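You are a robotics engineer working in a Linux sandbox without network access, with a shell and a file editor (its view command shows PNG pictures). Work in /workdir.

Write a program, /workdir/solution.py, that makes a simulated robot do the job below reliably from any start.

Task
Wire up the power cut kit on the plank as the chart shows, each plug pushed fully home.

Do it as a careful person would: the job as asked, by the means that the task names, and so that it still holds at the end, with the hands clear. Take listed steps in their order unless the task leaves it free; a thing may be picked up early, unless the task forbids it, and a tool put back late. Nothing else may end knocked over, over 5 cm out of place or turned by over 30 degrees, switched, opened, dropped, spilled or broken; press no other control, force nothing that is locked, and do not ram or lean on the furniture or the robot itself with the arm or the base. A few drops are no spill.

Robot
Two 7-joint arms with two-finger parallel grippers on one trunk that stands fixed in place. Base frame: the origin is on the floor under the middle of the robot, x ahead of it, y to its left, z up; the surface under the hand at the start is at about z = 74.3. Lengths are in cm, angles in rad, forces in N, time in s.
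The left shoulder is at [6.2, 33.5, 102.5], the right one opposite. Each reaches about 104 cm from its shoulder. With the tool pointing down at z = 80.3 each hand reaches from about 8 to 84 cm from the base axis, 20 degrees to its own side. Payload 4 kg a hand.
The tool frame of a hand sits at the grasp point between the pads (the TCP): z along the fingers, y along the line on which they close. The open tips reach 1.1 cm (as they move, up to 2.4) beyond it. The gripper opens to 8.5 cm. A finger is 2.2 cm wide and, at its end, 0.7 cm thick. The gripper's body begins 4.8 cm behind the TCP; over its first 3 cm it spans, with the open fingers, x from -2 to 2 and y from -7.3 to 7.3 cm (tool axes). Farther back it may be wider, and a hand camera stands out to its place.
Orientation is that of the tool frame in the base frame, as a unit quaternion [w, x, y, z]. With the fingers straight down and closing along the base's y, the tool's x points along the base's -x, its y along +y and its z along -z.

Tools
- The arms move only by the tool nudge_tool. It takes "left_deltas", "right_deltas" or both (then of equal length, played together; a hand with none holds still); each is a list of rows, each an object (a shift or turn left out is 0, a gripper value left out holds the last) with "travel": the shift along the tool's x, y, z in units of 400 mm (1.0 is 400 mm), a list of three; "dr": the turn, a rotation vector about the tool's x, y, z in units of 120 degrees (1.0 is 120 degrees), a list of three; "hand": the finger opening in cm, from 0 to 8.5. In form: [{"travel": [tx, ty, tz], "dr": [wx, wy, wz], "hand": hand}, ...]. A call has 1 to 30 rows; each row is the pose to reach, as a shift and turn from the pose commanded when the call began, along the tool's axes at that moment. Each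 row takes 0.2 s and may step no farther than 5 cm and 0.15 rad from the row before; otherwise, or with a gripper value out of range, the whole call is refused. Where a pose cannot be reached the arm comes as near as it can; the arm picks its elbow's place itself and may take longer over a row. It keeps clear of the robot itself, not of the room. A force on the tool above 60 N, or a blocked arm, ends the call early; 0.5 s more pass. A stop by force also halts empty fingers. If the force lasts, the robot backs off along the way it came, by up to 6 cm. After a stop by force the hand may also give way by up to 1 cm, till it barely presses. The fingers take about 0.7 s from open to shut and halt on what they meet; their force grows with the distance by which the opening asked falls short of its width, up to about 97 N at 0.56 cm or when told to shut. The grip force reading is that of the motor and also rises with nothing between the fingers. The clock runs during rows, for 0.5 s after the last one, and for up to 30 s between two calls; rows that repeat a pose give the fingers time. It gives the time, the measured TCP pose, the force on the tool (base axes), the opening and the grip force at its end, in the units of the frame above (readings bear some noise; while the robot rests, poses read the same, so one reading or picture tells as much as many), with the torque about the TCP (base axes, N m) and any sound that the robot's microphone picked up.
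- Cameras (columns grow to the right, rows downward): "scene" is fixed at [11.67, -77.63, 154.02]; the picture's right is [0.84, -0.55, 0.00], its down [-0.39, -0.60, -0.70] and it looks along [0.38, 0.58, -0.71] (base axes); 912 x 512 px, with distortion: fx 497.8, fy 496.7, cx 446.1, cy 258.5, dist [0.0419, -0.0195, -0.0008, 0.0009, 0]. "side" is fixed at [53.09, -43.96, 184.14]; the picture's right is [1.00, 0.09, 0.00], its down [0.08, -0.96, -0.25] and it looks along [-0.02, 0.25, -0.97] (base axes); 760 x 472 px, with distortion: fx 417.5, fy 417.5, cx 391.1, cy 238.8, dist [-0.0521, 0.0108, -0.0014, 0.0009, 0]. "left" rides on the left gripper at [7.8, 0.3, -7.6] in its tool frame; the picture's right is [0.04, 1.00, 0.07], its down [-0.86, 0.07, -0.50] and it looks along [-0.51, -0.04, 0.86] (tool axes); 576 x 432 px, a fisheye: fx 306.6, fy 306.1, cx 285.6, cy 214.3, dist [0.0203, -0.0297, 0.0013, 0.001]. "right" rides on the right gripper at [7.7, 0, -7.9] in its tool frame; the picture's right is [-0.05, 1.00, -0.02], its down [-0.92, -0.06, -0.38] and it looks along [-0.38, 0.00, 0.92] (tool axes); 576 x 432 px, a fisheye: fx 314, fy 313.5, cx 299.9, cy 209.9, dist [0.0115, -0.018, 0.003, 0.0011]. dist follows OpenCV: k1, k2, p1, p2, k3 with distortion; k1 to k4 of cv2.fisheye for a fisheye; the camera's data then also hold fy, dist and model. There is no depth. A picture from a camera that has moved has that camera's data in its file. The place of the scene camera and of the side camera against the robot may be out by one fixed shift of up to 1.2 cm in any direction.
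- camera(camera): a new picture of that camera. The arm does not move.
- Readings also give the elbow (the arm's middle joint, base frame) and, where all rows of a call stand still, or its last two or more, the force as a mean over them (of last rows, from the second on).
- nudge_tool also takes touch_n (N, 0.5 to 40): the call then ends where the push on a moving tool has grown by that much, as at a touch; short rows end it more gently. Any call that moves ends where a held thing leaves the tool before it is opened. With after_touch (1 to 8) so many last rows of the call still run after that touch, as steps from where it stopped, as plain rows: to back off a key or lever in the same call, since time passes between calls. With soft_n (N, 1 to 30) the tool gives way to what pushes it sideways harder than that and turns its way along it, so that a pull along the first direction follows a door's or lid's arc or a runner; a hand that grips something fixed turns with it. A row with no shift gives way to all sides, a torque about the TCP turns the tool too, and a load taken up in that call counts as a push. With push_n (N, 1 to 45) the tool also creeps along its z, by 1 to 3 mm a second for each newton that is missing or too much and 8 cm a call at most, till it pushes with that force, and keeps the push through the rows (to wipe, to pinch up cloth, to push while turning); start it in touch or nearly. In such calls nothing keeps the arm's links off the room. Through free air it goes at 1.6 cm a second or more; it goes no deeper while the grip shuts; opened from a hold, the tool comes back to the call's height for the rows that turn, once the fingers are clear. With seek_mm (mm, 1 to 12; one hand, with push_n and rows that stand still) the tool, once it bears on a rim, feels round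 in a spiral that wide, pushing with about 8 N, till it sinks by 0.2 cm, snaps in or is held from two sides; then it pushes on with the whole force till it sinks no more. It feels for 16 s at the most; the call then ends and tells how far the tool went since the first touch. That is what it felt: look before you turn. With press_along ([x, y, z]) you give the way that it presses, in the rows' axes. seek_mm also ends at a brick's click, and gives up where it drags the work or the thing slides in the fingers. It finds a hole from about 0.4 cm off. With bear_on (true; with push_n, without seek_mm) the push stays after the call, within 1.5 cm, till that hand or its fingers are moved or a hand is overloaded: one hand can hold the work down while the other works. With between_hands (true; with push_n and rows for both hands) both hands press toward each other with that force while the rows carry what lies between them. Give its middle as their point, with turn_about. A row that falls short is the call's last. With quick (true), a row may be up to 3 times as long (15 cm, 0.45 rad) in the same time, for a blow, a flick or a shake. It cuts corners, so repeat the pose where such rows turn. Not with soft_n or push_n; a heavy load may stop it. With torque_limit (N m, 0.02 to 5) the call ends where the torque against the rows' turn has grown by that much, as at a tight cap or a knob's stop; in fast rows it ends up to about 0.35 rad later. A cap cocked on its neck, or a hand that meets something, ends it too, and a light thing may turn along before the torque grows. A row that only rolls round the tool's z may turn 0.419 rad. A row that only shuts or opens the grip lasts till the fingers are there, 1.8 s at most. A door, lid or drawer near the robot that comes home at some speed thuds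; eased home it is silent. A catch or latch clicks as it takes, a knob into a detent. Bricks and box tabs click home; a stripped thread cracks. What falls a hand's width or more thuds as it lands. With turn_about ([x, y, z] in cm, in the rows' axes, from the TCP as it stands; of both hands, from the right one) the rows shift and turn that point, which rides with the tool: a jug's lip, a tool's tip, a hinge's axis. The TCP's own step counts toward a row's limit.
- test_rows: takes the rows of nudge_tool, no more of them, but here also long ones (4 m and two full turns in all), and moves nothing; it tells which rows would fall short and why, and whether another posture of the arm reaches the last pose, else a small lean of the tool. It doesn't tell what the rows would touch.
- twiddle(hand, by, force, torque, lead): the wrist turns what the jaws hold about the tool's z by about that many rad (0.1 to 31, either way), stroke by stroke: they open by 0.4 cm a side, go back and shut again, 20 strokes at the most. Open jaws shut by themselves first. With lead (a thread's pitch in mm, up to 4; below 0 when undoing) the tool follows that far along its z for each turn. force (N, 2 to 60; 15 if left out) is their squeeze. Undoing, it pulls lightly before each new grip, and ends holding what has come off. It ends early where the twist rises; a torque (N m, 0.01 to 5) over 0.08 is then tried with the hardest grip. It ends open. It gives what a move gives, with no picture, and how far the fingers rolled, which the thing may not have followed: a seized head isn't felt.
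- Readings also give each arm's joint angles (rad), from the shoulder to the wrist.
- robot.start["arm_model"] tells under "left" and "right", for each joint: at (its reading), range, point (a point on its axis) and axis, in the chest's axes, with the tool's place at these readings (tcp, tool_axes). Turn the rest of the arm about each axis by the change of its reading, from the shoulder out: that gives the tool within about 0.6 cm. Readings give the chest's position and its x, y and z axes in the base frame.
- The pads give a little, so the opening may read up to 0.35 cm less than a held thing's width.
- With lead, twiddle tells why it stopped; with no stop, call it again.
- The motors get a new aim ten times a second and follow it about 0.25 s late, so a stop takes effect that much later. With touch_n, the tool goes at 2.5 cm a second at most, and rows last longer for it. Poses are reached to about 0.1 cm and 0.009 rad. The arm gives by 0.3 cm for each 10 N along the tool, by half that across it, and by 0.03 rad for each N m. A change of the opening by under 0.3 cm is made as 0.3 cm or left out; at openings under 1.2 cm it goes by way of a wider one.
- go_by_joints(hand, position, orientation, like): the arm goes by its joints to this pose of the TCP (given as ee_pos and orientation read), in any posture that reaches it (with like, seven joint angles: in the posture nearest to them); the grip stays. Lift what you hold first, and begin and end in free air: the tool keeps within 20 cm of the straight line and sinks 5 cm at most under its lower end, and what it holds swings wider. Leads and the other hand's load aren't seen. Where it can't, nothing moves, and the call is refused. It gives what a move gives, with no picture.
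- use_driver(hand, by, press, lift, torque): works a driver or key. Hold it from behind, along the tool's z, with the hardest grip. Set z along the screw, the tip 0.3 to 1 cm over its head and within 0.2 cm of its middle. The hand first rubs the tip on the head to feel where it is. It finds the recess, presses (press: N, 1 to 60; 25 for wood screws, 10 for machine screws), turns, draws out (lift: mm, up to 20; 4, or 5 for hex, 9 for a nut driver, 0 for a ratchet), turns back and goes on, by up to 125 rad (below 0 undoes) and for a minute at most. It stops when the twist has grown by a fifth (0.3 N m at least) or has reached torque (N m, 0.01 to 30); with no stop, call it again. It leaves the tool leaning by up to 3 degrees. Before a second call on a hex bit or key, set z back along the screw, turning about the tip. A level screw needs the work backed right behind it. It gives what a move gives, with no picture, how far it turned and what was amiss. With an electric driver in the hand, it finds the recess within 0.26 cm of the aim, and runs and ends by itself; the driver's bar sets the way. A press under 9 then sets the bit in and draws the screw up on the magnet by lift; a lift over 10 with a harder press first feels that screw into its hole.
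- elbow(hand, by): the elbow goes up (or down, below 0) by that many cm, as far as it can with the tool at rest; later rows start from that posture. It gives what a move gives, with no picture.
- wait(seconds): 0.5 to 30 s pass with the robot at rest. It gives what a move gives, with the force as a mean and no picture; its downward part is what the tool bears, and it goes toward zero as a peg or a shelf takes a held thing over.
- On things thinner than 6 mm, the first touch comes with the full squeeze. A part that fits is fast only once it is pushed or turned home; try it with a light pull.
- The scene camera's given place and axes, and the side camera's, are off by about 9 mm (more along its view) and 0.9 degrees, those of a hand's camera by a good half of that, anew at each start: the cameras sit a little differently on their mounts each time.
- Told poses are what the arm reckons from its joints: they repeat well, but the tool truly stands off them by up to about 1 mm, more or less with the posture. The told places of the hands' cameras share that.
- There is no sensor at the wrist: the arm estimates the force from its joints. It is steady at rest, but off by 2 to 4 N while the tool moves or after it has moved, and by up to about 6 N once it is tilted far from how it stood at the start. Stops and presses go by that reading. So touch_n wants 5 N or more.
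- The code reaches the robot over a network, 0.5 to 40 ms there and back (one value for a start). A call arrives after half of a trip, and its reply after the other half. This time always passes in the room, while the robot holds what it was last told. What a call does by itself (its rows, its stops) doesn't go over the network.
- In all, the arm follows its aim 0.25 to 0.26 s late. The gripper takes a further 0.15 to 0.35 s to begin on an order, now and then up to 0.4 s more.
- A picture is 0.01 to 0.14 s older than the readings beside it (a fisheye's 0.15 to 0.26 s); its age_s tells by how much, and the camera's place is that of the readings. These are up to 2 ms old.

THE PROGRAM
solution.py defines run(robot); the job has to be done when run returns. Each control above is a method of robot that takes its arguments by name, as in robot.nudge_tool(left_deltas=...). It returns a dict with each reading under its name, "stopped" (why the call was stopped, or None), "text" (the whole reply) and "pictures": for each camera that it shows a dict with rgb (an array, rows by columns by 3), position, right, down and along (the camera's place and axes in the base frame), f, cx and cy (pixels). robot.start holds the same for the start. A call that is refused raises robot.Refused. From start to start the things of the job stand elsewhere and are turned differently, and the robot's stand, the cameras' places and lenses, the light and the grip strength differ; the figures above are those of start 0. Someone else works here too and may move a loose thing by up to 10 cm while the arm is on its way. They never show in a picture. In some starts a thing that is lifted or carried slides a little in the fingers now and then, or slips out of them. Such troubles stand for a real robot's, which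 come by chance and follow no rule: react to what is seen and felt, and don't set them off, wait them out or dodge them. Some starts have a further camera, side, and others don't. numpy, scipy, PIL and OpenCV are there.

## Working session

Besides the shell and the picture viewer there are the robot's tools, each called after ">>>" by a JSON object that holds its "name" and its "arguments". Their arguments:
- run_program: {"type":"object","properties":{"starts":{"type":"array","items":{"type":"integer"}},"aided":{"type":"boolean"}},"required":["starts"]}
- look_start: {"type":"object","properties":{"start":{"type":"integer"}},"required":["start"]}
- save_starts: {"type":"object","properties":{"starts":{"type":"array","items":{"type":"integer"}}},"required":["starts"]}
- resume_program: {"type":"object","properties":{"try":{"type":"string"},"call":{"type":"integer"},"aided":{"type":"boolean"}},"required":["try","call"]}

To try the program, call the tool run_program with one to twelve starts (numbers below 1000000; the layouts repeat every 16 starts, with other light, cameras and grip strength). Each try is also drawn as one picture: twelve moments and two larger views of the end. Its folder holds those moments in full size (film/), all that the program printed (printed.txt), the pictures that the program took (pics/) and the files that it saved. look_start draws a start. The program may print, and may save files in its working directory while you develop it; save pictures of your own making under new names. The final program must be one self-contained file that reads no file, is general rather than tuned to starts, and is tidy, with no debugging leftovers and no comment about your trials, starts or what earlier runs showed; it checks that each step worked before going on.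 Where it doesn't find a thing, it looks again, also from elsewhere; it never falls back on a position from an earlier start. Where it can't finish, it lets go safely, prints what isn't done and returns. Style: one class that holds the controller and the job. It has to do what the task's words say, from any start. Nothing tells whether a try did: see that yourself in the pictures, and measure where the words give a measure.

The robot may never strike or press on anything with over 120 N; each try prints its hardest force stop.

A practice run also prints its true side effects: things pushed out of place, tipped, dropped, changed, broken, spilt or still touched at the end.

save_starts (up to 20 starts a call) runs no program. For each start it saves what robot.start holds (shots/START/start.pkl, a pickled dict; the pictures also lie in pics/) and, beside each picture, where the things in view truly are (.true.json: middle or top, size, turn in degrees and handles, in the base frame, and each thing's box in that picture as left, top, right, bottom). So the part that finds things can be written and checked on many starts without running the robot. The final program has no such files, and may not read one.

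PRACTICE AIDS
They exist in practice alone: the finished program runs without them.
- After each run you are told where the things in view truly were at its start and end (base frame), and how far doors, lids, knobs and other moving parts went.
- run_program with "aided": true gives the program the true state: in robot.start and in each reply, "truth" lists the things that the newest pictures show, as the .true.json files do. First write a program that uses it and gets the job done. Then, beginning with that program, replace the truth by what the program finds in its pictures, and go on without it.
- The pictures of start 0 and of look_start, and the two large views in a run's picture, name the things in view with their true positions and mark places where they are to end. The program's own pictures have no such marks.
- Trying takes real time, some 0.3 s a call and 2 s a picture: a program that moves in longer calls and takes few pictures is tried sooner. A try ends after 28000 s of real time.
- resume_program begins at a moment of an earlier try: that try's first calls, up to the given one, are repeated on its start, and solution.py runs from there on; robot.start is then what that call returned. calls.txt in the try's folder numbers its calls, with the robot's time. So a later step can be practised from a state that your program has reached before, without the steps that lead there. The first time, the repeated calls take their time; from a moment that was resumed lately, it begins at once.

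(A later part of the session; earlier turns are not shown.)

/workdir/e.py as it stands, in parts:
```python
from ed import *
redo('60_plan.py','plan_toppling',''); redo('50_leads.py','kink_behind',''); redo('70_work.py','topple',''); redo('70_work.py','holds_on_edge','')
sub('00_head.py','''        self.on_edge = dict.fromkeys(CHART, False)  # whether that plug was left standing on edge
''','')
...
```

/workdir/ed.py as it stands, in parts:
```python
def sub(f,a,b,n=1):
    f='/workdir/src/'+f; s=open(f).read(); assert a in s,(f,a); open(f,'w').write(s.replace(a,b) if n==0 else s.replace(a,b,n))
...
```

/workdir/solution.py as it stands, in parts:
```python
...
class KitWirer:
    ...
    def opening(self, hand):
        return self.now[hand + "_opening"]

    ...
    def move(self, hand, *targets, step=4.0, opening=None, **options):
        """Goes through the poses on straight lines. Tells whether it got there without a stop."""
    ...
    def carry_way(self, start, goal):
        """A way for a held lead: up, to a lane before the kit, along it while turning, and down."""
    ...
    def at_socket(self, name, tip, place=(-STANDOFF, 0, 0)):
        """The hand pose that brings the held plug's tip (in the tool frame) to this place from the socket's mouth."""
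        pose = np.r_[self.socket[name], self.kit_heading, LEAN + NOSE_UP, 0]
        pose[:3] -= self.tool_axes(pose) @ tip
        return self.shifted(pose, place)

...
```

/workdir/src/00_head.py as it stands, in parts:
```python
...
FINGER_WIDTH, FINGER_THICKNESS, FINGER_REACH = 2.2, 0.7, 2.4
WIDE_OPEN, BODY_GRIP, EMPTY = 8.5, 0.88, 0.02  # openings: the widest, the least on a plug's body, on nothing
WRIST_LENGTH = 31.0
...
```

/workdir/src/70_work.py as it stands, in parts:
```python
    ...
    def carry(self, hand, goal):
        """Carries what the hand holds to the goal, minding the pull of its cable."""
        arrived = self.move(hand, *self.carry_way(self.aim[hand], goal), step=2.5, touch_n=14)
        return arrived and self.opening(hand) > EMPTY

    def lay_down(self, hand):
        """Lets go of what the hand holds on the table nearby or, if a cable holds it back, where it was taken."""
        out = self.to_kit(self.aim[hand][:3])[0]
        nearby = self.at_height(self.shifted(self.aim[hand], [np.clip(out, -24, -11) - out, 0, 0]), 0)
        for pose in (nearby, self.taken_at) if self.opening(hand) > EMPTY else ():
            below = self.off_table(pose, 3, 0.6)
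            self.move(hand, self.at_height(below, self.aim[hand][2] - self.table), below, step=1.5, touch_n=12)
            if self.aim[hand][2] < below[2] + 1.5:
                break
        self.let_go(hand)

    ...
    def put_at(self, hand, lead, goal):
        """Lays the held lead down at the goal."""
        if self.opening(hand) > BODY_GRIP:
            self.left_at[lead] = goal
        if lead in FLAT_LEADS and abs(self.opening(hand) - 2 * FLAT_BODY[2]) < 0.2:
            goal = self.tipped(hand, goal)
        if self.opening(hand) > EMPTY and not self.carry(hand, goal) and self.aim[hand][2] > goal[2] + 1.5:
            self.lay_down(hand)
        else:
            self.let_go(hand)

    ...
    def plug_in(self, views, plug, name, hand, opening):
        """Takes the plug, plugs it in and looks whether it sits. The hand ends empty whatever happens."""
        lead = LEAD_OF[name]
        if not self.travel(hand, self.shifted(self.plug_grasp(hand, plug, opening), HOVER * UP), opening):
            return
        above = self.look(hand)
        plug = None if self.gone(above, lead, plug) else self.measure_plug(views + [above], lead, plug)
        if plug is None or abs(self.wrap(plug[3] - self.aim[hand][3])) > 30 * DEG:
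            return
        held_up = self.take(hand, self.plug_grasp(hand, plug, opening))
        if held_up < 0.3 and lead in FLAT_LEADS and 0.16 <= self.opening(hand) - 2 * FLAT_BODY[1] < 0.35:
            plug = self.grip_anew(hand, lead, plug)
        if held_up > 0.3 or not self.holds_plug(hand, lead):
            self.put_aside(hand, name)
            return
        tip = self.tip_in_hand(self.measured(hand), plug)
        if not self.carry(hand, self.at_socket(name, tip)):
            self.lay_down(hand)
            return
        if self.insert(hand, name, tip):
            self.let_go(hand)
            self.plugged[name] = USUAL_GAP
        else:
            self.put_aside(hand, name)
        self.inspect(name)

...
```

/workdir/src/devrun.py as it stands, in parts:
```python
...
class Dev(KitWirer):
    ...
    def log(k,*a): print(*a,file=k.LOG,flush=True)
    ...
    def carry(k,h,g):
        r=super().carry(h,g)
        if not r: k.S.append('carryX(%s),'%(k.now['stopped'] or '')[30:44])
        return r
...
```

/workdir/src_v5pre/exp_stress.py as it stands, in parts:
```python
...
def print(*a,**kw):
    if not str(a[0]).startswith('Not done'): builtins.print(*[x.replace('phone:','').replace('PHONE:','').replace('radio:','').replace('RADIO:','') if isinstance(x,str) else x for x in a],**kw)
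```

View /workdir/v/a.png

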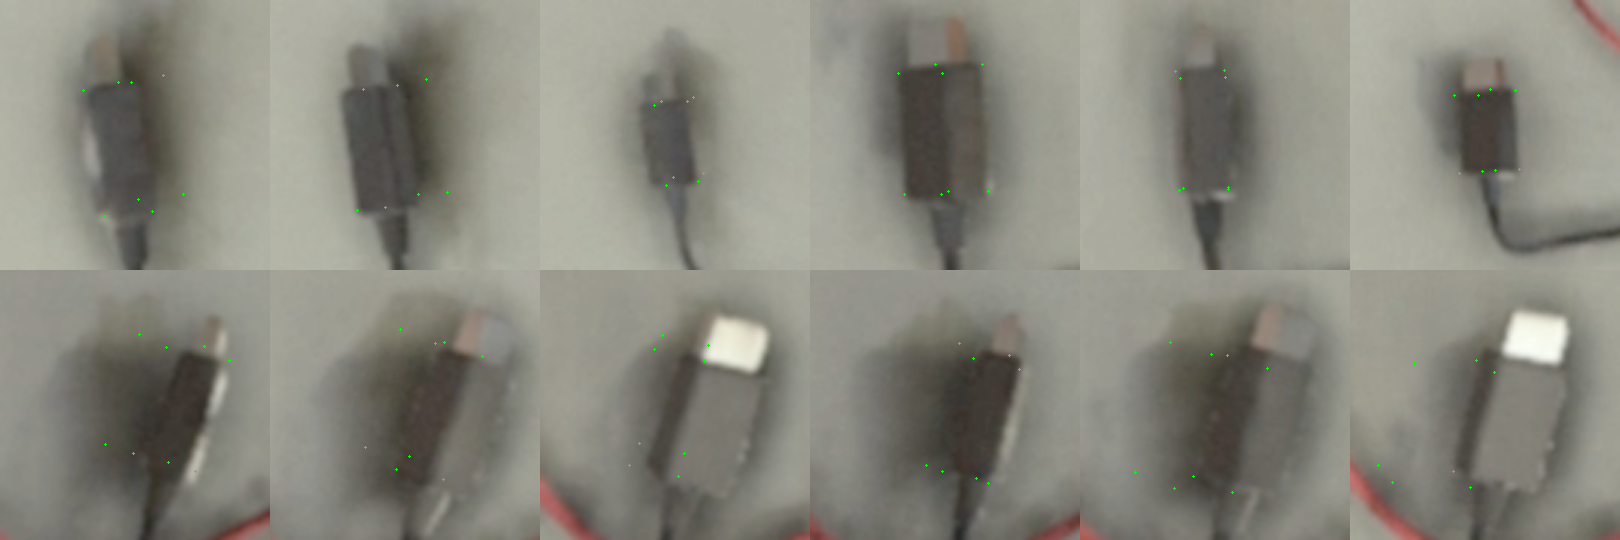

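```bash
cd /workdir && cat src/exp_edge.py; for r in 039 040 041 042 043 044 045; do for d in runs/${r}_*; do echo "== $d"; cut -c1-260 $d/printed.txt | grep -v "Not done"; done; done; cat mkexp.py | head -60
```

```text
np.set_printoptions(precision=1,suppress=True,linewidth=200)
def run(robot):
    robot.start['pictures']={c:robot.camera(camera=c)['pictures'][c] for c in HANDS}
    k=KitWirer(robot); k.kit_origin=np.array(KIT[0]); k.kit_heading=KIT[1]; k.table=KIT[0][2]; h=HAND; ims=[]; name=NAME; LEAD=LEAD_OF[name]
    k.socket={n:k.to_base([0,y,4.75]) for n,y in SOCKETS.items()}
    def tr():
        v=k.look(h); return v,min([t for t in k.now['truth'] if t['name']==LEAD+' plug'],key=lambda t:t['centre'][2])
    def peek():
        v,t=tr(); print(np.array(t['foot_top_z'])-k.table,end='')
    def see(p):
        V=k.close_views(p,name); k.look(V[-1]['camera'])
        t=min([t for t in k.now['truth'] if t['name']==LEAD+' plug'],key=lambda t:t['centre'][2])
        hd=k.find_plugs(k.map_leads(V)[LEAD],LEAD); hd=min(hd,key=lambda e:k.apart(e[1],np.array(t['centre']))-e[0])[1][3]
        p=np.r_[t['centre'],hd,0,0]
        F=sorted([k.fit_plug(V,LEAD,p+[0,0,0,0,0,r*DEG]) for r in (-45,0,45,90)],key=lambda f:-f[1]); p=F[0][0]
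        print(' plug',k.to_kit(p[:3]),round(k.wrap(p[3]-k.kit_heading)/DEG),np.array(t['foot_top_z'])-k.table,t['tilt'],[(round(f[0][5]/DEG),round(float(f[1]),2)) for f in F[:1]])
        v=k.look_from(h,(-12,Y,32),(-14,Y,0),0,.8,-.8)[0]; ims.append(v['rgb'][70:350,90:510,::-1]); cv2.imwrite('exp.png',np.vstack([np.hstack((ims+[0*ims[0]]*3)[i:i+4]) for i in range(0,len(ims),4)]))
        return p
    def do(p,lean,roll,yaw,back):
        print((lean,roll,yaw,back),end=' ')
        p[3]=k.wrap(p[3])
        def at(c,hd,l,r,gap):
            q=np.r_[c[:2],k.table-3,hd,l*DEG,r*DEG]; q[:3]-=1.8*k.tool_axes(q)[:,2]; return k.off_table(q,2,gap)
        g=at(p,p[3],0,0,.1)
        k.travel(h,k.shifted(g,HOVER*UP),2.8); k.settle(h); k.take(h,g); print('open',k.opening(h),end=' ')
        c=p[:3]-back*k.turn(p[3])[:,0]; q=at(c,p[3]+yaw*DEG,lean,roll,.2)
        print(k.reachable(h,q,3),k.carry(h,q),k.now[h+'_elbow'],end=' '); peek(); k.let_go(h); return see(np.r_[c,q[3],0,0])
    p=see(np.r_[k.to_base(AT[:3]),AT[3]*DEG+k.kit_heading,0,0])
    for a in PLAN:
        p=do(p,*a)
        if abs(np.sin(p[5]))<.3: break
== runs/039_start116
plug [-3.24 -5.6   0.6 ] -22 [0.  1.2] 88
boot 50 0 open 0.0 [-1.0, -1.0, -1.0] False plug [-3.24 -5.6   0.6 ] -22 [0.  1.2] 88
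boot 50 0 open 0.0 [-1.0, -1.0, -1.0] False plug [-3.24 -5.6   0.6 ] -22 [0.  1.2] 88
boot -50 0 open 0.0 [-5.8, -5.8, -5.8] True plug [-3.24 -5.6   0.6 ] -22 [0.  1.2] 88
boot -50 0 open 0.0 [-5.8, -5.8, -5.8] True plug [-3.24 -5.6   0.6 ] -22 [0.  1.2] 88
== runs/040_start0
plug [-12.3  14.6   0.7] 65 [-0.1  1.6] 90 [(88, 0.87), (-37, 0.61), (25, 0.6)]
boot 55 open 0.71 False plug [-22.5  13.7   0.7] 111 [-0.1  1.6] 90 [(92, 0.88), (92, 0.88), (-47, 0.6)]
boot 55 open 0.0 False plug [-22.   14.5   0.7] 118 [-0.1  1.6] 90 [(92, 0.9), (92, 0.9), (-34, 0.6)]
boot 55 open 0.0 False plug [-22.   15.5   0.7] 113 [-0.1  1.6] 90 [(93, 0.9), (93, 0.9), (-32, 0.6)]
body 45 open 0.96 True plug [-22.4  14.1   0.7] 112 [-0.1  1.6] 90 [(90, 0.83), (-86, 0.8), (-26, 0.6)]
body 45 open 0.96 True plug [-23.   11.3   0.7] 49 [-0.1  1.6] 90 [(6, 0.4), (-7, 0.34), (0, 0.31)]
body -45 open 0.0 False plug [-22.6  11.    0.7] 9 [-0.1  1.6] 90 [(91, 0.81), (-87, 0.68), (85, 0.65)]
body -45 open 0.96 True plug [-22.5  10.8   0.7] -21 [-0.1  1.6] 90 [(86, 0.75), (86, 0.75), (66, 0.63)]
boot -55 open 0.43 True plug [-23.3   9.9   0.7] -26 [-0.1  1.6] 90 [(89, 0.74), (40, 0.54), (-29, 0.48)]
boot -55 open 0.43 True plug [-23.4   9.2   0.7] -29 [-0.1  1.6] 90 [(85, 0.77), (22, 0.5), (24, 0.5)]
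== runs/040_start2
plug [-13.5   0.7   0.5] 101 [-0.   1.1] 88 [(2, 0.88), (2, 0.88), (2, 0.88)]
boot 55 open 0.0 True plug [-10.    0.4   0.6] 88 [-0.   1.1] 87 [(-1, 0.82), (-2, 0.82), (-1, 0.81)]
boot 55 open 0.65 True plug [-22.7  -6.3   0.5] 122 [-0.  1.] 90 [(-36, 0.88), (-37, 0.87), (-36, 0.87)]
boot 55 open 0.0 True plug [-22.5  -5.7   0.5] 126 [-0.  1.] 90 [(-39, 0.82), (-39, 0.82), (108, 0.82)]
body 45 open 1.67 True plug [-22.7  -6.3   0.5] 125 [-0.  1.] 90 [(-36, 0.85), (-68, 0.82), (-2, 0.81)]
body 45 open 1.67 True plug [-23.   -6.7   0.5] 126 [-0.  1.] 90 [(-38, 0.85), (1, 0.82), (1, 0.82)]
body -45 open 1.67 False plug [-23.   -6.5   0.5] 128 [-0.  1.] 90 [(-38, 0.84), (-39, 0.84), (109, 0.84)]
body -45 open 1.67 False plug [-22.9  -6.4   0.5] 128 [-0.  1.] 90 [(-41, 0.82), (-41, 0.82), (110, 0.82)]
boot -55 open 0.0 False plug [-23.3  -6.5   0.5] 124 [-0.  1.] 90 [(-38, 0.83), (-38, 0.83), (1, 0.78)]
boot -55 open 0.0 False plug [-23.7  -6.8   0.5] 126 [-0.  1.] 90 [(-40, 0.87), (-67, 0.84), (-1, 0.78)]
== runs/040_start5
plug [-13.9   1.6   0.3] 84 [-0.2  0.8] 90 [(3, 0.91), (3, 0.9), (3, 0.9)]
boot 55 open 0.0 False plug [-13.8   1.5   0.3] 85 [-0.2  0.8] 90 [(0, 0.88), (0, 0.88), (0, 0.88)]
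boot 55 open 0.0 False plug [-13.7   1.4   0.3] 84 [-0.2  0.8] 90 [(1, 0.89), (1, 0.89), (1, 0.88)]
boot 55 open 0.0 False plug [-13.5   1.4   0.3] 84 [-0.2  0.8] 90 [(1, 0.91), (1, 0.91), (1, 0.91)]
body 45 open 1.64 False plug [-16.7   1.4   0.3] 98 [-0.2  0.8] 90 [(1, 0.86), (2, 0.86), (1, 0.86)]
body 45 open 1.64 True plug [-17.1   1.5   0.3] 101 [-0.2  0.8] 90 [(2, 0.86), (2, 0.86), (0, 0.84)]
body -45 open 1.64 True plug [-15.8   1.5   0.3] 94 [-0.2  0.8] 90 [(1, 0.87), (1, 0.87), (1, 0.87)]
body -45 open 1.64 True plug [-14.5   1.3   0.3] 88 [-0.2  0.8] 90 [(1, 0.89), (1, 0.89), (1, 0.89)]
boot -55 open 0.0 True plug [-15.    1.4   0.3] 89 [-0.2  0.8] 90 [(2, 0.88), (3, 0.87), (2, 0.87)]
boot -55 open 0.0 True plug [-15.6   1.5   0.3] 92 [-0.2  0.8] 90 [(5, 0.91), (4, 0.91), (4, 0.91)]
== runs/041_start0
 plug [-12.1  14.4   0.9] 77 [-0.   1.7] 90 [(89, 0.89)]
body 45 open 0.96 True [1.7 3.6][-0.   1.7][-0.   1.7][-0.   1.7][-0.   1.7][-0.   1.7] plug [-22.4  13.3   1. ] 120 [-0.   1.7] 90 [(94, 0.8)]
body -45 open 0.96 True [1.8 3.7][-0.   1.7][-0.   1.7][-0.   1.7][-0.   1.7][-0.   1.7] plug [-16.1  12.2   0.9] 91 [-0.   1.7] 90 [(91, 0.89)]
push 1 [-0.   1.7][-0.   1.7][-0.   1.7][-0.   1.7][-0.   1.7] plug [-13.   11.5   0.8] 68 [-0.   1.7] 90 [(89, 0.91)]
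push -1 [-0.   1.8][-0.   1.9][-0.   1.4][-0.   1.3][-0.   1.7] plug [-13.4  11.7   0.8] 70 [-0.   1.7] 90 [(88, 0.89)]
top 50 open 0.96 True [0.3 2.1][-0.   1.7][-0.   1.7][-0.   1.7][-0.   1.7][-0.   1.7] plug [-22.4  11.2   0.8] 108 [-0.   1.7] 90 [(90, 0.9)]
top -50 open 0.96 True [0.2 2.1][-0.   1.7][-0.   1.7][-0.   1.7][-0.   1.7][-0.   1.7] plug [-21.5  11.7   0.8] 113 [-0.   1.7] 90 [(93, 0.87)]
== runs/042_start0
 plug [-12.1  14.4   0.9] 76 [-0.   1.7] 90 [(88, 0.87)]
(-14, 10, 0, 0) open 0.96 True  plug [-12.9  10.    1. ] 48 [-0.   1.9] 90 [(62, 0.86)]
(-14, 10, -60, 0) open 0.96 True  plug [-13.2   9.2   1.3] 6 [-0.   1.9] 90 [(77, 0.75)]
(-22, 8, 70, 0) open 0.0 False  plug [-12.4   9.4   0.9] 10 [-0.   1.9] 90 [(66, 0.83)]
(-14, 3, 20, 0) open 0.99 False  plug [-13.6   3.8   1. ] 25 [-0.   1.9] 90 [(65, 0.88)]
(-14, -8, 0, 0) open 0.96 True  plug [-14.6  -7.6   1.2] -9 [-0.2  2.5] 78 [(100, 0.81)]
(-14, -18, -50, 0) open 0.96 True  plug [-14.1 -15.4   1.2] -15 [-0.1  2.3] 81 [(-51, 0.87)]
(-20, -20, -70, 0) open 1.89 True  plug [-18.7 -18.4   1.1] -50 [0.1 2. ] 85 [(-19, 0.83)]
== runs/043_start0
 plug [-12.1  14.4   0.9] 77 [-0.   1.7] 90 [(89, 0.9)]
(0, 75, 5, 30, -40) open 0.96 [True, True, True] True [0.8 4.2] plug [-12.6  12.    0.6] 103 [-0.  1.] 90 [(-5, 0.85)]
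== runs/044_start0
 plug [-12.1  14.4   0.9] 77 [-0.   1.7] 90 [(89, 0.88)]
(0, 75, 5, 30, 25) open 0.96 [True, True, True] True [1.1 3.8] plug [-12.6  12.2   0.9] 77 [-0.1  1.9] 94 [(90, 0.88)]
(0, 75, 5, 30, 25) open 0.96 [True, True, True] True [0.5 4.4] plug [-15.2  10.1   0.6] 119 [-0.  1.] 90 [(-1, 0.86)]
== runs/045_start0
 phone:(edge) phone:(topple) phone:01. 431
import pickle,glob,numpy as np,sys
D=pickle.load(open('runs/%s/data.pkl'%sys.argv[1],'rb'))
st=D['state']; s0={a:b for a,b in D['start'].items() if a not in('truth','pictures')}; s0['pictures']={h:{'position':D['start']['pictures'][h]['position']} for h in ('left','right')}
src=''.join(open(f).read() for f in sorted(glob.glob('src/[0-9]*.py')))+open('src/devrun.py').read()
open('solution.py','w').write(src+'''
import types
SABOTAGE=False
def resumed(robot):
    st,s0=pickle.loads(%r)
    now=robot.start; robot.start=s0; k=Dev(robot); k.__dict__.update(st); k.now={**s0,**now}
    for h in HANDS: k.aim[h]=k.unwound(h,k.measured(h,0))
    return k
'''%pickle.dumps((st,s0))+open(sys.argv[2]).read())
```

```bash
cd /workdir && cat > st_open.py <<'EOF'
import glob,re,collections
for f in sorted(glob.glob('runs/0[2-5]*/log.txt')):
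    kind=None; out=collections.defaultdict(list)
    for l in open(f):
        if l.startswith('====='): kind='plug'
        if l.startswith('SPREAD'): kind='empty'
        if l.startswith('SHIFT') and '), 1.6, ' in l: kind='cable'
        if l.startswith('TAKE') and kind!='plug': out[kind].append(float(l.split()[2]))
    if out.get('cable') or out.get('empty'): print(f[5:-8],dict(out))
EOF
python3 st_open.py | cut -c1-200
```

```text
026_start32 {'cable': [0.31, 0.2, 0.2]}
026_start33 {'cable': [0.24, 0.24, 0.12]}
026_start34 {'cable': [0.19, 0.24, 0.68]}
026_start35 {'cable': [0.15, 0.59, 0.22, 0.18, 0.0, 0.07, 0.59]}
026_start36 {'cable': [0.27]}
026_start37 {'cable': [0.29]}
026_start38 {'cable': [0.25, 0.19, 0.12, 0.19, 0.12, 0.12, 0.15, 0.15, 0.15, 0.15, 0.15, 0.15, 0.12, 0.15, 0.12]}
027_start35 {'cable': [0.18]}
027_start38 {'empty': [0.0]}
030_start211 {'empty': [0.0, 0.0], 'cable': [0.24]}
030_start214 {'cable': [0.56, 0.25], 'empty': [0.0]}
030_start22 {'cable': [0.27, 0.68], 'empty': [0.0]}
030_start40 {'cable': [0.56]}
030_start41 {'cable': [0.07], 'empty': [0.0]}
030_start42 {'empty': [0.0, 0.0]}
030_start43 {'cable': [0.28, 0.28, 0.28], 'empty': [0.0]}
030_start44 {'cable': [0.0, 0.6, 0.24]}
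030_start45 {'cable': [0.57, 0.21]}
030_start46 {'cable': [0.2, 0.0, 0.04, 0.0, 0.0, 0.0, 0.12]}
030_start47 {'cable': [0.6, 0.0, 0.64, 0.04, 0.72]}
032_start51 {'empty': [0.0, 0.0], 'cable': [0.6]}
032_start54 {'cable': [0.59, 0.67, 0.0, 0.08, 0.03, 0.08], 'empty': [0.0]}
032_start57 {'cable': [0.21, 0.24]}
032_start58 {'empty': [0.0, 0.0]}
032_start59 {'empty': [0.0], 'cable': [0.55, 0.21]}
032_start62 {'cable': [0.2, 0.2, 0.65], 'empty': [0.0]}
032_start63 {'cable': [0.08, 0.27, 0.11, 0.11, 0.24, 0.0, 0.0, 0.0, 0.19, 0.11, 0.16, 0.16], 'empty': [0.0, 0.0, 0.0, 0.0]}
034_start67 {'empty': [0.0, 0.0, 0.0, 0.0], 'cable': [0.16, 0.23, 0.6]}
034_start75 {'empty': [0.0, 0.0]}
034_start76 {'cable': [0.21, 0.15, 0.15, 0.29]}
034_start82 {'cable': [0.24, 0.28]}
034_start83 {'cable': [0.25, 0.6]}
034_start86 {'cable': [0.42, 0.61, 0.0, 0.23, 0.23]}
034_start87 {'cable': [0.2, 0.61, 0.55, 0.2, 0.0, 0.61, 0.17, 0.23]}
037_start73 {'cable': [0.61, 0.22]}
037_start74 {'cable': [0.24, 0.03], 'empty': [0.0]}
037_start77 {'cable': [0.17, 0.14, 0.24, 0.24, 0.0, 0.0, 0.0]}
037_start78 {'cable': [0.27], 'empty': [0.0, 0.0, 0.0, 0.0]}
037_start80 {'cable': [0.56, 0.56, 0.25, 0.09, 0.25], 'empty': [0.0]}
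037_start84 {'cable': [0.2]}
037_start99 {'empty': [0.0, 0.0, 0.0, 0.0, 0.0], 'cable': [0.59, 1.19, 0.27, 0.32, 0.27, 0.57, 0.57, 0.27, 0.59]}
045_start0 {'cable': [0.65]}
046_start116 {'cable': [0.24, 0.07], 'empty': [0.0]}
046_start120 {'cable': [0.59]}
046_start121 {'cable': [0.19, 0.58]}
046_start122 {'empty': [0.0]}
046_start135 {'cable': [0.57, 0.19, 0.27, 0.97, 0.27, 0.24, 0.32, 0.27, 0.24, 0.59, 0.19, 0.97, 0.57]}
046_start54 {'cable': [0.0, 0.0, 0.0, 1.01, 0.08, 0.0, 0.64, 0.64], 'empty': [0.0]}
047_start2 {'cable': [0.95, 0.2, 0.0, 0.0, 0.0, 0.31, 0.14, 0.07]}
047_start4 {'cable': [0.64]}
047_start6 {'cable': [0.6, 0.16, 0.2, 0.2, 0.16, 0.2, 0.2, 0.2, 0.2]}
047_start7 {'cable': [0.24, 0.24, 0.24, 0.2, 0.55, 0.59, 0.2, 0.2]}
049_start0 {'cable': [0.59, 0.03, 0.0]}
051_start54 {'cable': [0.0, 0.03, 0.0]}
```

```bash
cd /workdir && cat > e5.py <<'EOF'
from ed import *
sub('00_head.py','WIDE_OPEN, BODY_GRIP, EMPTY = 8.5, 0.88, 0.02  # openings: the widest, the least on a plug\'s body, on nothing',
 'WIDE_OPEN, BODY_GRIP = 8.5, 0.88  # openings: the widest, and the least on a plug\'s body')
sub('70_work.py','''        """Carries what the hand holds to the goal, minding the pull of its cable."""
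        arrived = self.move(hand, *self.carry_way(self.aim[hand], goal), step=2.5, touch_n=14)
        return arrived and self.opening(hand) > EMPTY
''','''        """Carries what the hand holds to the goal. Tells whether it got there without a pull or a slip."""
        return self.move(hand, *self.carry_way(self.aim[hand], goal), step=2.5, touch_n=14)
''')
sub('70_work.py','for pose in (nearby, self.taken_at) if self.opening(hand) > EMPTY else ():','for pose in (nearby, self.taken_at):')
sub('70_work.py','if self.opening(hand) > EMPTY and not self.carry(hand, goal) and','if not self.carry(hand, goal) and')
sub('70_work.py','if not self.carry(hand, self.at_socket(name, tip)):','if not self.carry(hand, self.at_socket(name, tip)) or self.opening(hand) < BODY_GRIP:')
EOF
python3 e5.py; grep -n EMPTY src/*.py; cat src/[0-9]*.py src/devrun.py > solution.py && python3 -c "import solution" && awk 'length>120 {print FILENAME": "FNR}' src/[0-9]*.py
```

```text
(no output)
```

>>> {"name": "run_program", "arguments": {"starts": [54,135,142,143,123,124,125,131]}}

```text
start 54: the program ran to its end; ended at 1570 s after 906 calls; force stops 0; side effects: none; picture: runs/052_start54/film.png
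truly, at the start (base frame, cm): red lead middle [52.4, 38.5, 75.1]; red plug middle [54.7, 25.4, 75.4], turned -154.0 degrees; red plug middle [55.1, 29.7, 75.4], turned -127.0 degrees; black lead middle [46.8, 37.3, 75.2]; black plug middle [44.7, 27.9, 75.2], turned -171.0 degrees; black plug middle [48.9, 27.0, 75.2], turned 176.0 degrees; yellow lead middle [48.2, 12.3, 75.0]; yellow plug middle [53.9, 19.9, 75.2], turned -9.0 degrees; yellow plug middle [58.2, 14.6, 75.2], turned -72.0 degrees; green lead middle [54.7, -21.1, 75.1]; green plug middle [57.7, -32.6, 75.4], turned -169.0 degrees; green plug middle [56.0, -31.9, 75.4], turned -176.0 degrees; blue lead middle [63.8, -15.0, 75.0]; blue plug middle [53.9, -5.6, 75.4], turned 28.0 degrees; blue plug middle [64.8, -2.0, 75.4], turned 60.0 degrees
truly, at the end (base frame, cm): red lead middle [58.6, 31.4, 77.2]; red plug middle [68.1, 17.7, 79.5], turned -89.0 degrees; red plug middle [67.6, 46.0, 79.5], turned 151.0 degrees; black lead middle [59.7, 22.7, 77.2]; black plug middle [68.1, 13.1, 79.5], turned -89.0 degrees; black plug middle [67.8, 32.6, 79.5], turned -89.0 degrees; yellow lead middle [60.7, -2.6, 77.1]; yellow plug middle [68.2, 8.5, 79.5], turned -87.0 degrees; yellow plug middle [68.6, -10.9, 79.5], turned -89.0 degrees; green lead middle [63.4, -8.1, 78.5]; green plug middle [68.8, -21.4, 79.5], turned -89.0 degrees; green plug middle [68.3, 4.0, 79.4], turned -89.0 degrees; blue lead middle [63.3, -14.4, 78.3]; blue plug middle [68.4, -0.6, 79.5], turned 91.0 degrees; blue plug middle [68.9, -31.4, 79.5], turned -89.0 degrees
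 bluel:(kit)take0.2/1.2, phone:0. PHONE:0. solar:0. PANEL:0. radio:0. RADIO:0. bluel:01. LAMP2:0. LAMP1:(spread) LAMP1:(spread) LAMP1:(spread) LAMP1:(spread) green:(spread) green:0. LAMP1:0.AGAIN0.26,012 2615

start 135: the program ran to its end; ended at 1298 s after 697 calls; force stops 0; side effects: none; picture: runs/052_start135/film.png
truly, at the start (base frame, cm): red lead middle [58.1, 41.6, 75.2]; red plug middle [53.9, 37.2, 75.6], turned 174.0 degrees; red plug middle [56.2, 27.5, 75.6], turned -150.0 degrees; black lead middle [35.4, 41.6, 75.0]; black plug middle [40.1, 31.9, 75.4], turned -121.0 degrees; black plug middle [44.8, 37.9, 75.4], turned -138.0 degrees; yellow lead middle [46.2, 4.5, 75.4]; yellow plug middle [41.0, 13.0, 75.4], turned 23.0 degrees; yellow plug middle [45.4, 14.8, 75.4], turned 12.0 degrees; green lead middle [54.4, -17.4, 75.2]; green plug middle [49.0, -29.1, 75.6], turned 138.0 degrees; green plug middle [55.6, -26.0, 75.6], turned 130.0 degrees; blue lead middle [50.7, 4.4, 75.2]; blue plug middle [49.4, 17.5, 75.6], turned 6.0 degrees; blue plug middle [54.1, 16.5, 75.6], turned -11.0 degrees
truly, at the end (base frame, cm): red lead middle [58.1, 40.6, 77.7]; red plug middle [63.1, 55.7, 79.6], turned -83.0 degrees; red plug middle [66.2, 27.2, 79.6], turned -84.0 degrees; black lead middle [57.3, 31.9, 77.5]; black plug middle [66.7, 22.8, 79.6], turned -84.0 degrees; black plug middle [64.5, 42.3, 79.6], turned -83.0 degrees; yellow lead middle [60.1, 7.8, 77.4]; yellow plug middle [67.2, 18.4, 79.6], turned -83.0 degrees; yellow plug middle [69.3, -0.9, 79.6], turned -84.0 degrees; green lead middle [60.3, -0.1, 77.2]; green plug middle [70.4, -11.4, 79.5], turned -84.0 degrees; green plug middle [67.7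, 14.1, 79.6], turned -83.0 degrees; blue lead middle [60.4, -6.8, 77.3]; blue plug middle [68.1, 9.7, 79.6], turned -84.0 degrees; blue plug middle [71.4, -21.3, 79.6], turned -84.0 degrees
 phone:0. RADIO:(brink) PHONE:0. LAMP1:0. green:0. bluel:0. LAMP2:0. solar:0. PANEL:0. radio:0. RADIO:0.AGAIN0.20,012 2186

start 142: the program ran to its end; ended at 2476 s after 1335 calls; force stops 0; side effects: none; picture: runs/052_start142/film.png
truly, at the start (base frame, cm): red lead middle [55.9, 35.4, 75.0]; red plug middle [54.5, 22.5, 75.3], turned -168.0 degrees; red plug middle [64.3, 25.2, 75.3], turned -162.0 degrees; black lead middle [59.7, 21.7, 75.0]; black plug middle [57.3, 11.7, 75.2], turned 179.0 degrees; black plug middle [61.7, 11.7, 75.2], turned 179.0 degrees; yellow lead middle [38.6, -1.4, 75.1]; yellow plug middle [44.5, 3.4, 75.3], turned -16.0 degrees; yellow plug middle [43.3, 7.6, 75.2], turned -16.0 degrees; green lead middle [55.5, -19.1, 75.1]; green plug middle [47.2, -27.5, 75.3], turned 134.0 degrees; green plug middle [47.1, -25.5, 75.3], turned 146.0 degrees; blue lead middle [63.8, -18.8, 75.0]; blue plug middle [62.3, -7.6, 75.3], turned 18.0 degrees; blue plug middle [64.6, -5.1, 75.3], turned 12.0 degrees
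truly, at the end (base frame, cm): red lead middle [56.9, 30.4, 76.9]; red plug middle [66.5, 16.6, 79.5], turned -89.0 degrees; red plug middle [65.6, 44.9, 79.4], turned -87.0 degrees; black lead middle [57.9, 21.5, 77.3]; black plug middle [66.6, 12.0, 79.4], turned -88.0 degrees; black plug middle [66.0, 31.5, 79.5], turned -87.0 degrees; yellow lead middle [61.1, -3.0, 78.1]; yellow plug middle [67.4, -12.0, 79.5], turned -89.0 degrees; yellow plug middle [66.8, 7.4, 79.5], turned -87.0 degrees; green lead middle [61.6, -9.5, 79.3]; green plug middle [67.7, -22.5, 79.4], turned -88.0 degrees; green plug middle [66.9, 2.9, 79.4], turned -88.0 degrees; blue lead middle [59.1, -16.8, 77.1]; blue plug middle [67.1, -1.6, 79.4], turned -88.0 degrees; blue plug middle [68.0, -32.5, 79.4], turned -88.0 degrees
 solar:(kit) bluel:(kit)take0.7/0.0, bluel:(kit)take-0.0/0.0, again bluel:nofit,(-) phone:01. PHONE:0. solar:0. PANEL:0. radio:(kit) radio:0. RADIO:00. LAMP2:0. again bluel:noplan, again bluel:(-)take0.0/0.0,carryX(: the force on), bluel:(kit) bluel:01. LAMP1:(spread) LAMP1:(spread) LAMP1:(spread) LAMP1:(spread)take0.3/0.0, green:(spread)take0.3/0.0, green:01. LAMP1:(reach) LAMP1:01.AGAIN0.07,012AGAIN0.22,012AGAIN0.17,012AGAIN0.15,012 3699

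start 143: the program ran to its end; ended at 1680 s after 875 calls; force stops 0; side effects: none; picture: runs/052_start143/film.png
truly, at the start (base frame, cm): red lead middle [54.8, 33.0, 74.0]; red plug middle [50.9, 19.7, 74.3], turned 165.0 degrees; red plug middle [58.6, 22.5, 74.3], turned 164.0 degrees; black lead middle [58.6, 24.2, 73.9]; black plug middle [58.5, 14.0, 74.1], turned -168.0 degrees; black plug middle [62.8, 14.9, 74.1], turned -168.0 degrees; yellow lead middle [53.5, 1.3, 73.9]; yellow plug middle [44.9, 4.1, 74.1], turned 54.0 degrees; yellow plug middle [44.4, 7.0, 74.1], turned 66.0 degrees; green lead middle [41.7, -24.0, 73.9]; green plug middle [45.1, -36.5, 74.3], turned -155.0 degrees; green plug middle [50.9, -29.9, 74.3], turned -163.0 degrees; blue lead middle [59.4, -13.0, 74.2]; blue plug middle [63.2, 1.3, 74.3], turned 17.0 degrees; blue plug middle [62.5, -7.3, 74.3], turned 29.0 degrees
truly, at the end (base frame, cm): red lead middle [59.3, 33.0, 75.9]; red plug middle [67.8, 18.3, 78.3], turned -93.0 degrees; red plug middle [69.3, 46.7, 78.3], turned -92.0 degrees; black lead middle [59.7, 24.0, 76.4]; black plug middle [67.6, 13.8, 78.3], turned -93.0 degrees; black plug middle [68.6, 33.3, 78.4], turned -93.0 degrees; yellow lead middle [58.5, 0.0, 76.0]; yellow plug middle [67.3, 9.3, 78.3], turned -93.0 degrees; yellow plug middle [66.3, -10.2, 78.3], turned -94.0 degrees; green lead middle [57.4, -7.6, 76.0]; green plug middle [65.7, -20.7, 78.3], turned -93.0 degrees; green plug middle [67.1, 4.8, 78.3], turned -93.0 degrees; blue lead middle [56.7, -14.4, 75.9]; blue plug middle [66.9, 0.3, 78.3], turned -92.0 degrees; blue plug middle [65.2, -30.6, 78.3], turned -94.0 degrees
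 solar:0. PANEL:0. radio:(kit) radio:0. RADIO:0. bluel:(kit)take0.1/0.1, LAMP2:take1.0/0.0,aside0.00, LAMP2:(spread) bluel:0. LAMP2:0. phone:(spread) phone:(reach) phone:0. PHONE:0. LAMP1:0. green:0. 2599

start 123: the program ran to its end; ended at 1775 s after 960 calls; force stops 1, the hardest at 60 N; side effects: none; picture: runs/052_start123/film.png
truly, at the start (base frame, cm): red lead middle [56.5, 30.7, 75.2]; red plug middle [59.4, 17.8, 75.5], turned -169.0 degrees; red plug middle [61.4, 21.3, 75.5], turned 180.0 degrees; black lead middle [47.2, 23.6, 75.2]; black plug middle [41.0, 14.0, 75.4], turned 177.0 degrees; black plug middle [55.3, 14.7, 75.4], turned -152.0 degrees; yellow lead middle [47.3, -4.0, 75.2]; yellow plug middle [54.0, 4.2, 75.4], turned -51.0 degrees; yellow plug middle [54.2, 1.8, 75.4], turned -31.0 degrees; green lead middle [47.9, -34.5, 75.5]; green plug middle [37.6, -38.0, 75.6], turned 143.0 degrees; green plug middle [42.7, -45.6, 75.5], turned 131.0 degrees; blue lead middle [51.9, -25.6, 75.3]; blue plug middle [58.1, -13.6, 75.5], turned -24.0 degrees; blue plug middle [56.0, -14.7, 75.5], turned -29.0 degrees
truly, at the end (base frame, cm): red lead middle [59.5, 22.3, 77.2]; red plug middle [66.6, 6.6, 79.5], turned -99.0 degrees; red plug middle [70.1, 35.0, 79.5], turned -96.0 degrees; black lead middle [59.0, 13.0, 77.6]; black plug middle [66.0, 2.2, 79.5], turned -98.0 degrees; black plug middle [68.4, 21.6, 79.6], turned -97.0 degrees; yellow lead middle [56.0, -10.9, 77.6]; yellow plug middle [65.5, -2.2, 79.5], turned -96.0 degrees; yellow plug middle [63.1, -21.5, 79.5], turned -97.0 degrees; green lead middle [55.2, -18.8, 77.3]; green plug middle [61.7, -31.9, 79.5], turned -98.0 degrees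; green plug middle [65.0, -6.5, 79.5], turned -97.0 degrees; blue lead middle [53.8, -24.6, 76.8]; blue plug middle [60.5, -41.9, 79.5], turned 82.0 degrees; blue plug middle [64.5, -10.9, 79.5], turned 83.0 degrees
 RADIO:(brink) bluel:(crowd) bluel:(crowd) bluel:(crowd) LAMP1:0. green:0. bluel:0. LAMP2:0. phone:(spread) phone:0. PHONE:0. solar:0. PANEL:0. radio:[STOP in row 1 (left hand): the force on the tool passed its limit at 60 N (th]0010123FAIL,aside1.60,carryX(the force on t), RADIO:0. radio:(kit) radio:0.AGAIN0.07,012 3064

start 124: the program ran to its end; ended at 1552 s after 833 calls; force stops 0; side effects: none; picture: runs/052_start124/film.png
truly, at the start (base frame, cm): red lead middle [56.5, 18.7, 74.3]; red plug middle [59.3, 5.3, 74.6], turned -149.0 degrees; red plug middle [64.6, 11.2, 74.6], turned -137.0 degrees; black lead middle [50.2, 24.0, 74.4]; black plug middle [51.2, 12.1, 74.5], turned -165.0 degrees; black plug middle [58.6, 19.3, 74.5], turned -162.0 degrees; yellow lead middle [57.1, -16.5, 74.4]; yellow plug middle [54.6, -6.7, 74.5], turned 2.0 degrees; yellow plug middle [59.0, -6.6, 74.5], turned 1.0 degrees; green lead middle [49.9, -24.0, 74.3]; green plug middle [40.5, -30.7, 74.6], turned 137.0 degrees; green plug middle [43.7, -33.8, 74.6], turned 137.0 degrees; blue lead middle [61.5, -27.9, 74.4]; blue plug middle [57.9, -15.5, 74.6], turned 9.0 degrees; blue plug middle [63.8, -15.6, 74.6], turned 41.0 degrees
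truly, at the end (base frame, cm): red lead middle [61.9, 20.6, 76.2]; red plug middle [69.1, 4.7, 78.6], turned -97.0 degrees; red plug middle [72.5, 33.4, 78.6], turned -96.0 degrees; black lead middle [61.6, 11.0, 76.6]; black plug middle [68.6, 0.4, 78.6], turned -97.0 degrees; black plug middle [70.8, 19.9, 78.6], turned -96.0 degrees; yellow lead middle [58.9, -12.8, 76.4]; yellow plug middle [68.1, -3.9, 78.6], turned -96.0 degrees; yellow plug middle [65.9, -23.2, 78.6], turned -97.0 degrees; green lead middle [59.3, -19.6, 76.3]; green plug middle [64.6, -33.7, 78.6], turned -97.0 degrees; green plug middle [67.6, -8.2, 78.6], turned -96.0 degrees; blue lead middle [56.1, -26.7, 75.8]; blue plug middle [67.1, -12.4, 78.6], turned -96.0 degrees; blue plug middle [63.4, -43.6, 78.6], turned -97.0 degrees
 bluel:(kit) bluel:01. LAMP2:(crowd)take0.0/0.1, LAMP2:01. phone:01. PHONE:01. LAMP1:(spread) LAMP1:01. green:01. solar:01. PANEL:01. radio:(crowd) radio:0. RADIO:0. 2592

start 125: the program ran to its end; ended at 1598 s after 871 calls; force stops 0; side effects: none; picture: runs/052_start125/film.png
truly, at the start (base frame, cm): red lead middle [58.0, 14.9, 74.8]; red plug middle [57.3, 1.9, 75.2], turned 171.0 degrees; red plug middle [63.1, 5.1, 75.2], turned -137.0 degrees; black lead middle [64.5, 33.1, 74.8]; black plug middle [54.5, 32.5, 75.1], turned 75.0 degrees; black plug middle [57.1, 29.3, 75.1], turned 72.0 degrees; yellow lead middle [49.9, -11.8, 74.8]; yellow plug middle [44.1, -4.3, 75.1], turned 9.0 degrees; yellow plug middle [51.7, -0.3, 75.1], turned 0.0 degrees; green lead middle [56.8, -39.5, 75.2]; green plug middle [49.1, -44.1, 75.2], turned 144.0 degrees; green plug middle [52.9, -53.3, 75.2], turned 155.0 degrees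; blue lead middle [61.4, -30.3, 77.5]; blue plug middle [55.8, -21.5, 75.2], turned 27.0 degrees; blue plug middle [57.5, -17.6, 75.2], turned 36.0 degrees
truly, at the end (base frame, cm): red lead middle [63.7, 22.0, 76.8]; red plug middle [69.9, 6.2, 79.1], turned -101.0 degrees; red plug middle [75.3, 34.5, 79.2], turned -100.0 degrees; black lead middle [64.9, 11.2, 76.8]; black plug middle [69.0, 1.9, 79.1], turned -101.0 degrees; black plug middle [72.6, 21.2, 79.2], turned -100.0 degrees; yellow lead middle [58.4, -10.4, 77.1]; yellow plug middle [68.2, -2.3, 79.2], turned -101.0 degrees; yellow plug middle [64.6, -21.5, 79.2], turned -101.0 degrees; green lead middle [59.0, -17.6, 77.1]; green plug middle [62.5, -31.8, 79.1], turned 79.0 degrees; green plug middle [67.4, -6.6, 79.1], turned -101.0 degrees; blue lead middle [61.6, -27.6, 77.5]; blue plug middle [66.6, -10.8, 79.1], turned -100.0 degrees; blue plug middle [60.6, -41.6, 79.2], turned -101.0 degrees
 solar:0. PANEL:0. bluel:(kit) bluel:0. LAMP2:0. LAMP1:0[blk]. green:0. phone:0. PHONE:01[blk]. radio:(crowd) radio:(edge)take0.7/0.0,[STOP in row 1 (left hand): the held thing left the tool; the commanded pose i]carryX(the held thing), radio:(edge) radio:0. RADIO:(reach) RADIO:0.AGAIN0.19,012AGAIN0.68,01[short]23 2648

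start 131: the program ran to its end; ended at 1795 s after 965 calls; force stops 1, the hardest at 60 N; side effects: none; picture: runs/052_start131/film.png
truly, at the start (base frame, cm): red lead middle [62.2, 29.9, 75.0]; red plug middle [58.8, 18.8, 75.4], turned 166.0 degrees; red plug middle [69.7, 18.0, 75.4], turned -153.0 degrees; black lead middle [56.0, 10.3, 75.0]; black plug middle [56.1, -0.7, 75.3], turned -156.0 degrees; black plug middle [64.2, 3.6, 75.3], turned -163.0 degrees; yellow lead middle [48.9, -13.7, 75.2]; yellow plug middle [40.7, -9.1, 75.3], turned 34.0 degrees; yellow plug middle [44.8, -3.1, 75.3], turned 32.0 degrees; green lead middle [49.8, -23.0, 75.2]; green plug middle [50.1, -29.9, 75.4], turned 165.0 degrees; green plug middle [42.9, -34.9, 75.4], turned 166.0 degrees; blue lead middle [63.1, -19.9, 75.0]; blue plug middle [61.8, -6.5, 75.4], turned -4.0 degrees; blue plug middle [63.1, -8.0, 75.4], turned 2.0 degrees
truly, at the end (base frame, cm): red lead middle [62.3, 18.0, 77.1]; red plug middle [69.5, 3.7, 79.5], turned -98.0 degrees; red plug middle [73.3, 32.0, 79.4], turned -96.0 degrees; black lead middle [61.9, 10.1, 77.4]; black plug middle [68.9, -0.7, 79.4], turned -98.0 degrees; black plug middle [71.5, 18.7, 79.4], turned -98.0 degrees; yellow lead middle [58.9, -13.7, 77.3]; yellow plug middle [68.4, -5.1, 79.4], turned -98.0 degrees; yellow plug middle [65.8, -24.4, 79.4], turned -99.0 degrees; green lead middle [57.4, -20.8, 77.0]; green plug middle [64.3, -34.8, 79.4], turned -98.0 degrees; green plug middle [67.8, -9.5, 79.4], turned -97.0 degrees; blue lead middle [57.6, -29.5, 76.7]; blue plug middle [67.2, -13.9, 79.4], turned -97.0 degrees; blue plug middle [63.0, -44.7, 79.4], turned -98.0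 degrees
 PHONE:(brink) bluel:(kit) bluel:(spread) bluel:(spread) bluel:0. LAMP2:0. LAMP1:01. green:01. phone:(crowd) phone:0. PHONE:01. solar:(kit) solar:0. PANEL:01. radio:(kit)carryX(the force on t), radio:0. RADIO:0.AGAIN0.33,012AGAIN0.60,012[STOP in row 13 (left hand): the force on the tool passed its limit at 60 N (t]3 2841
```

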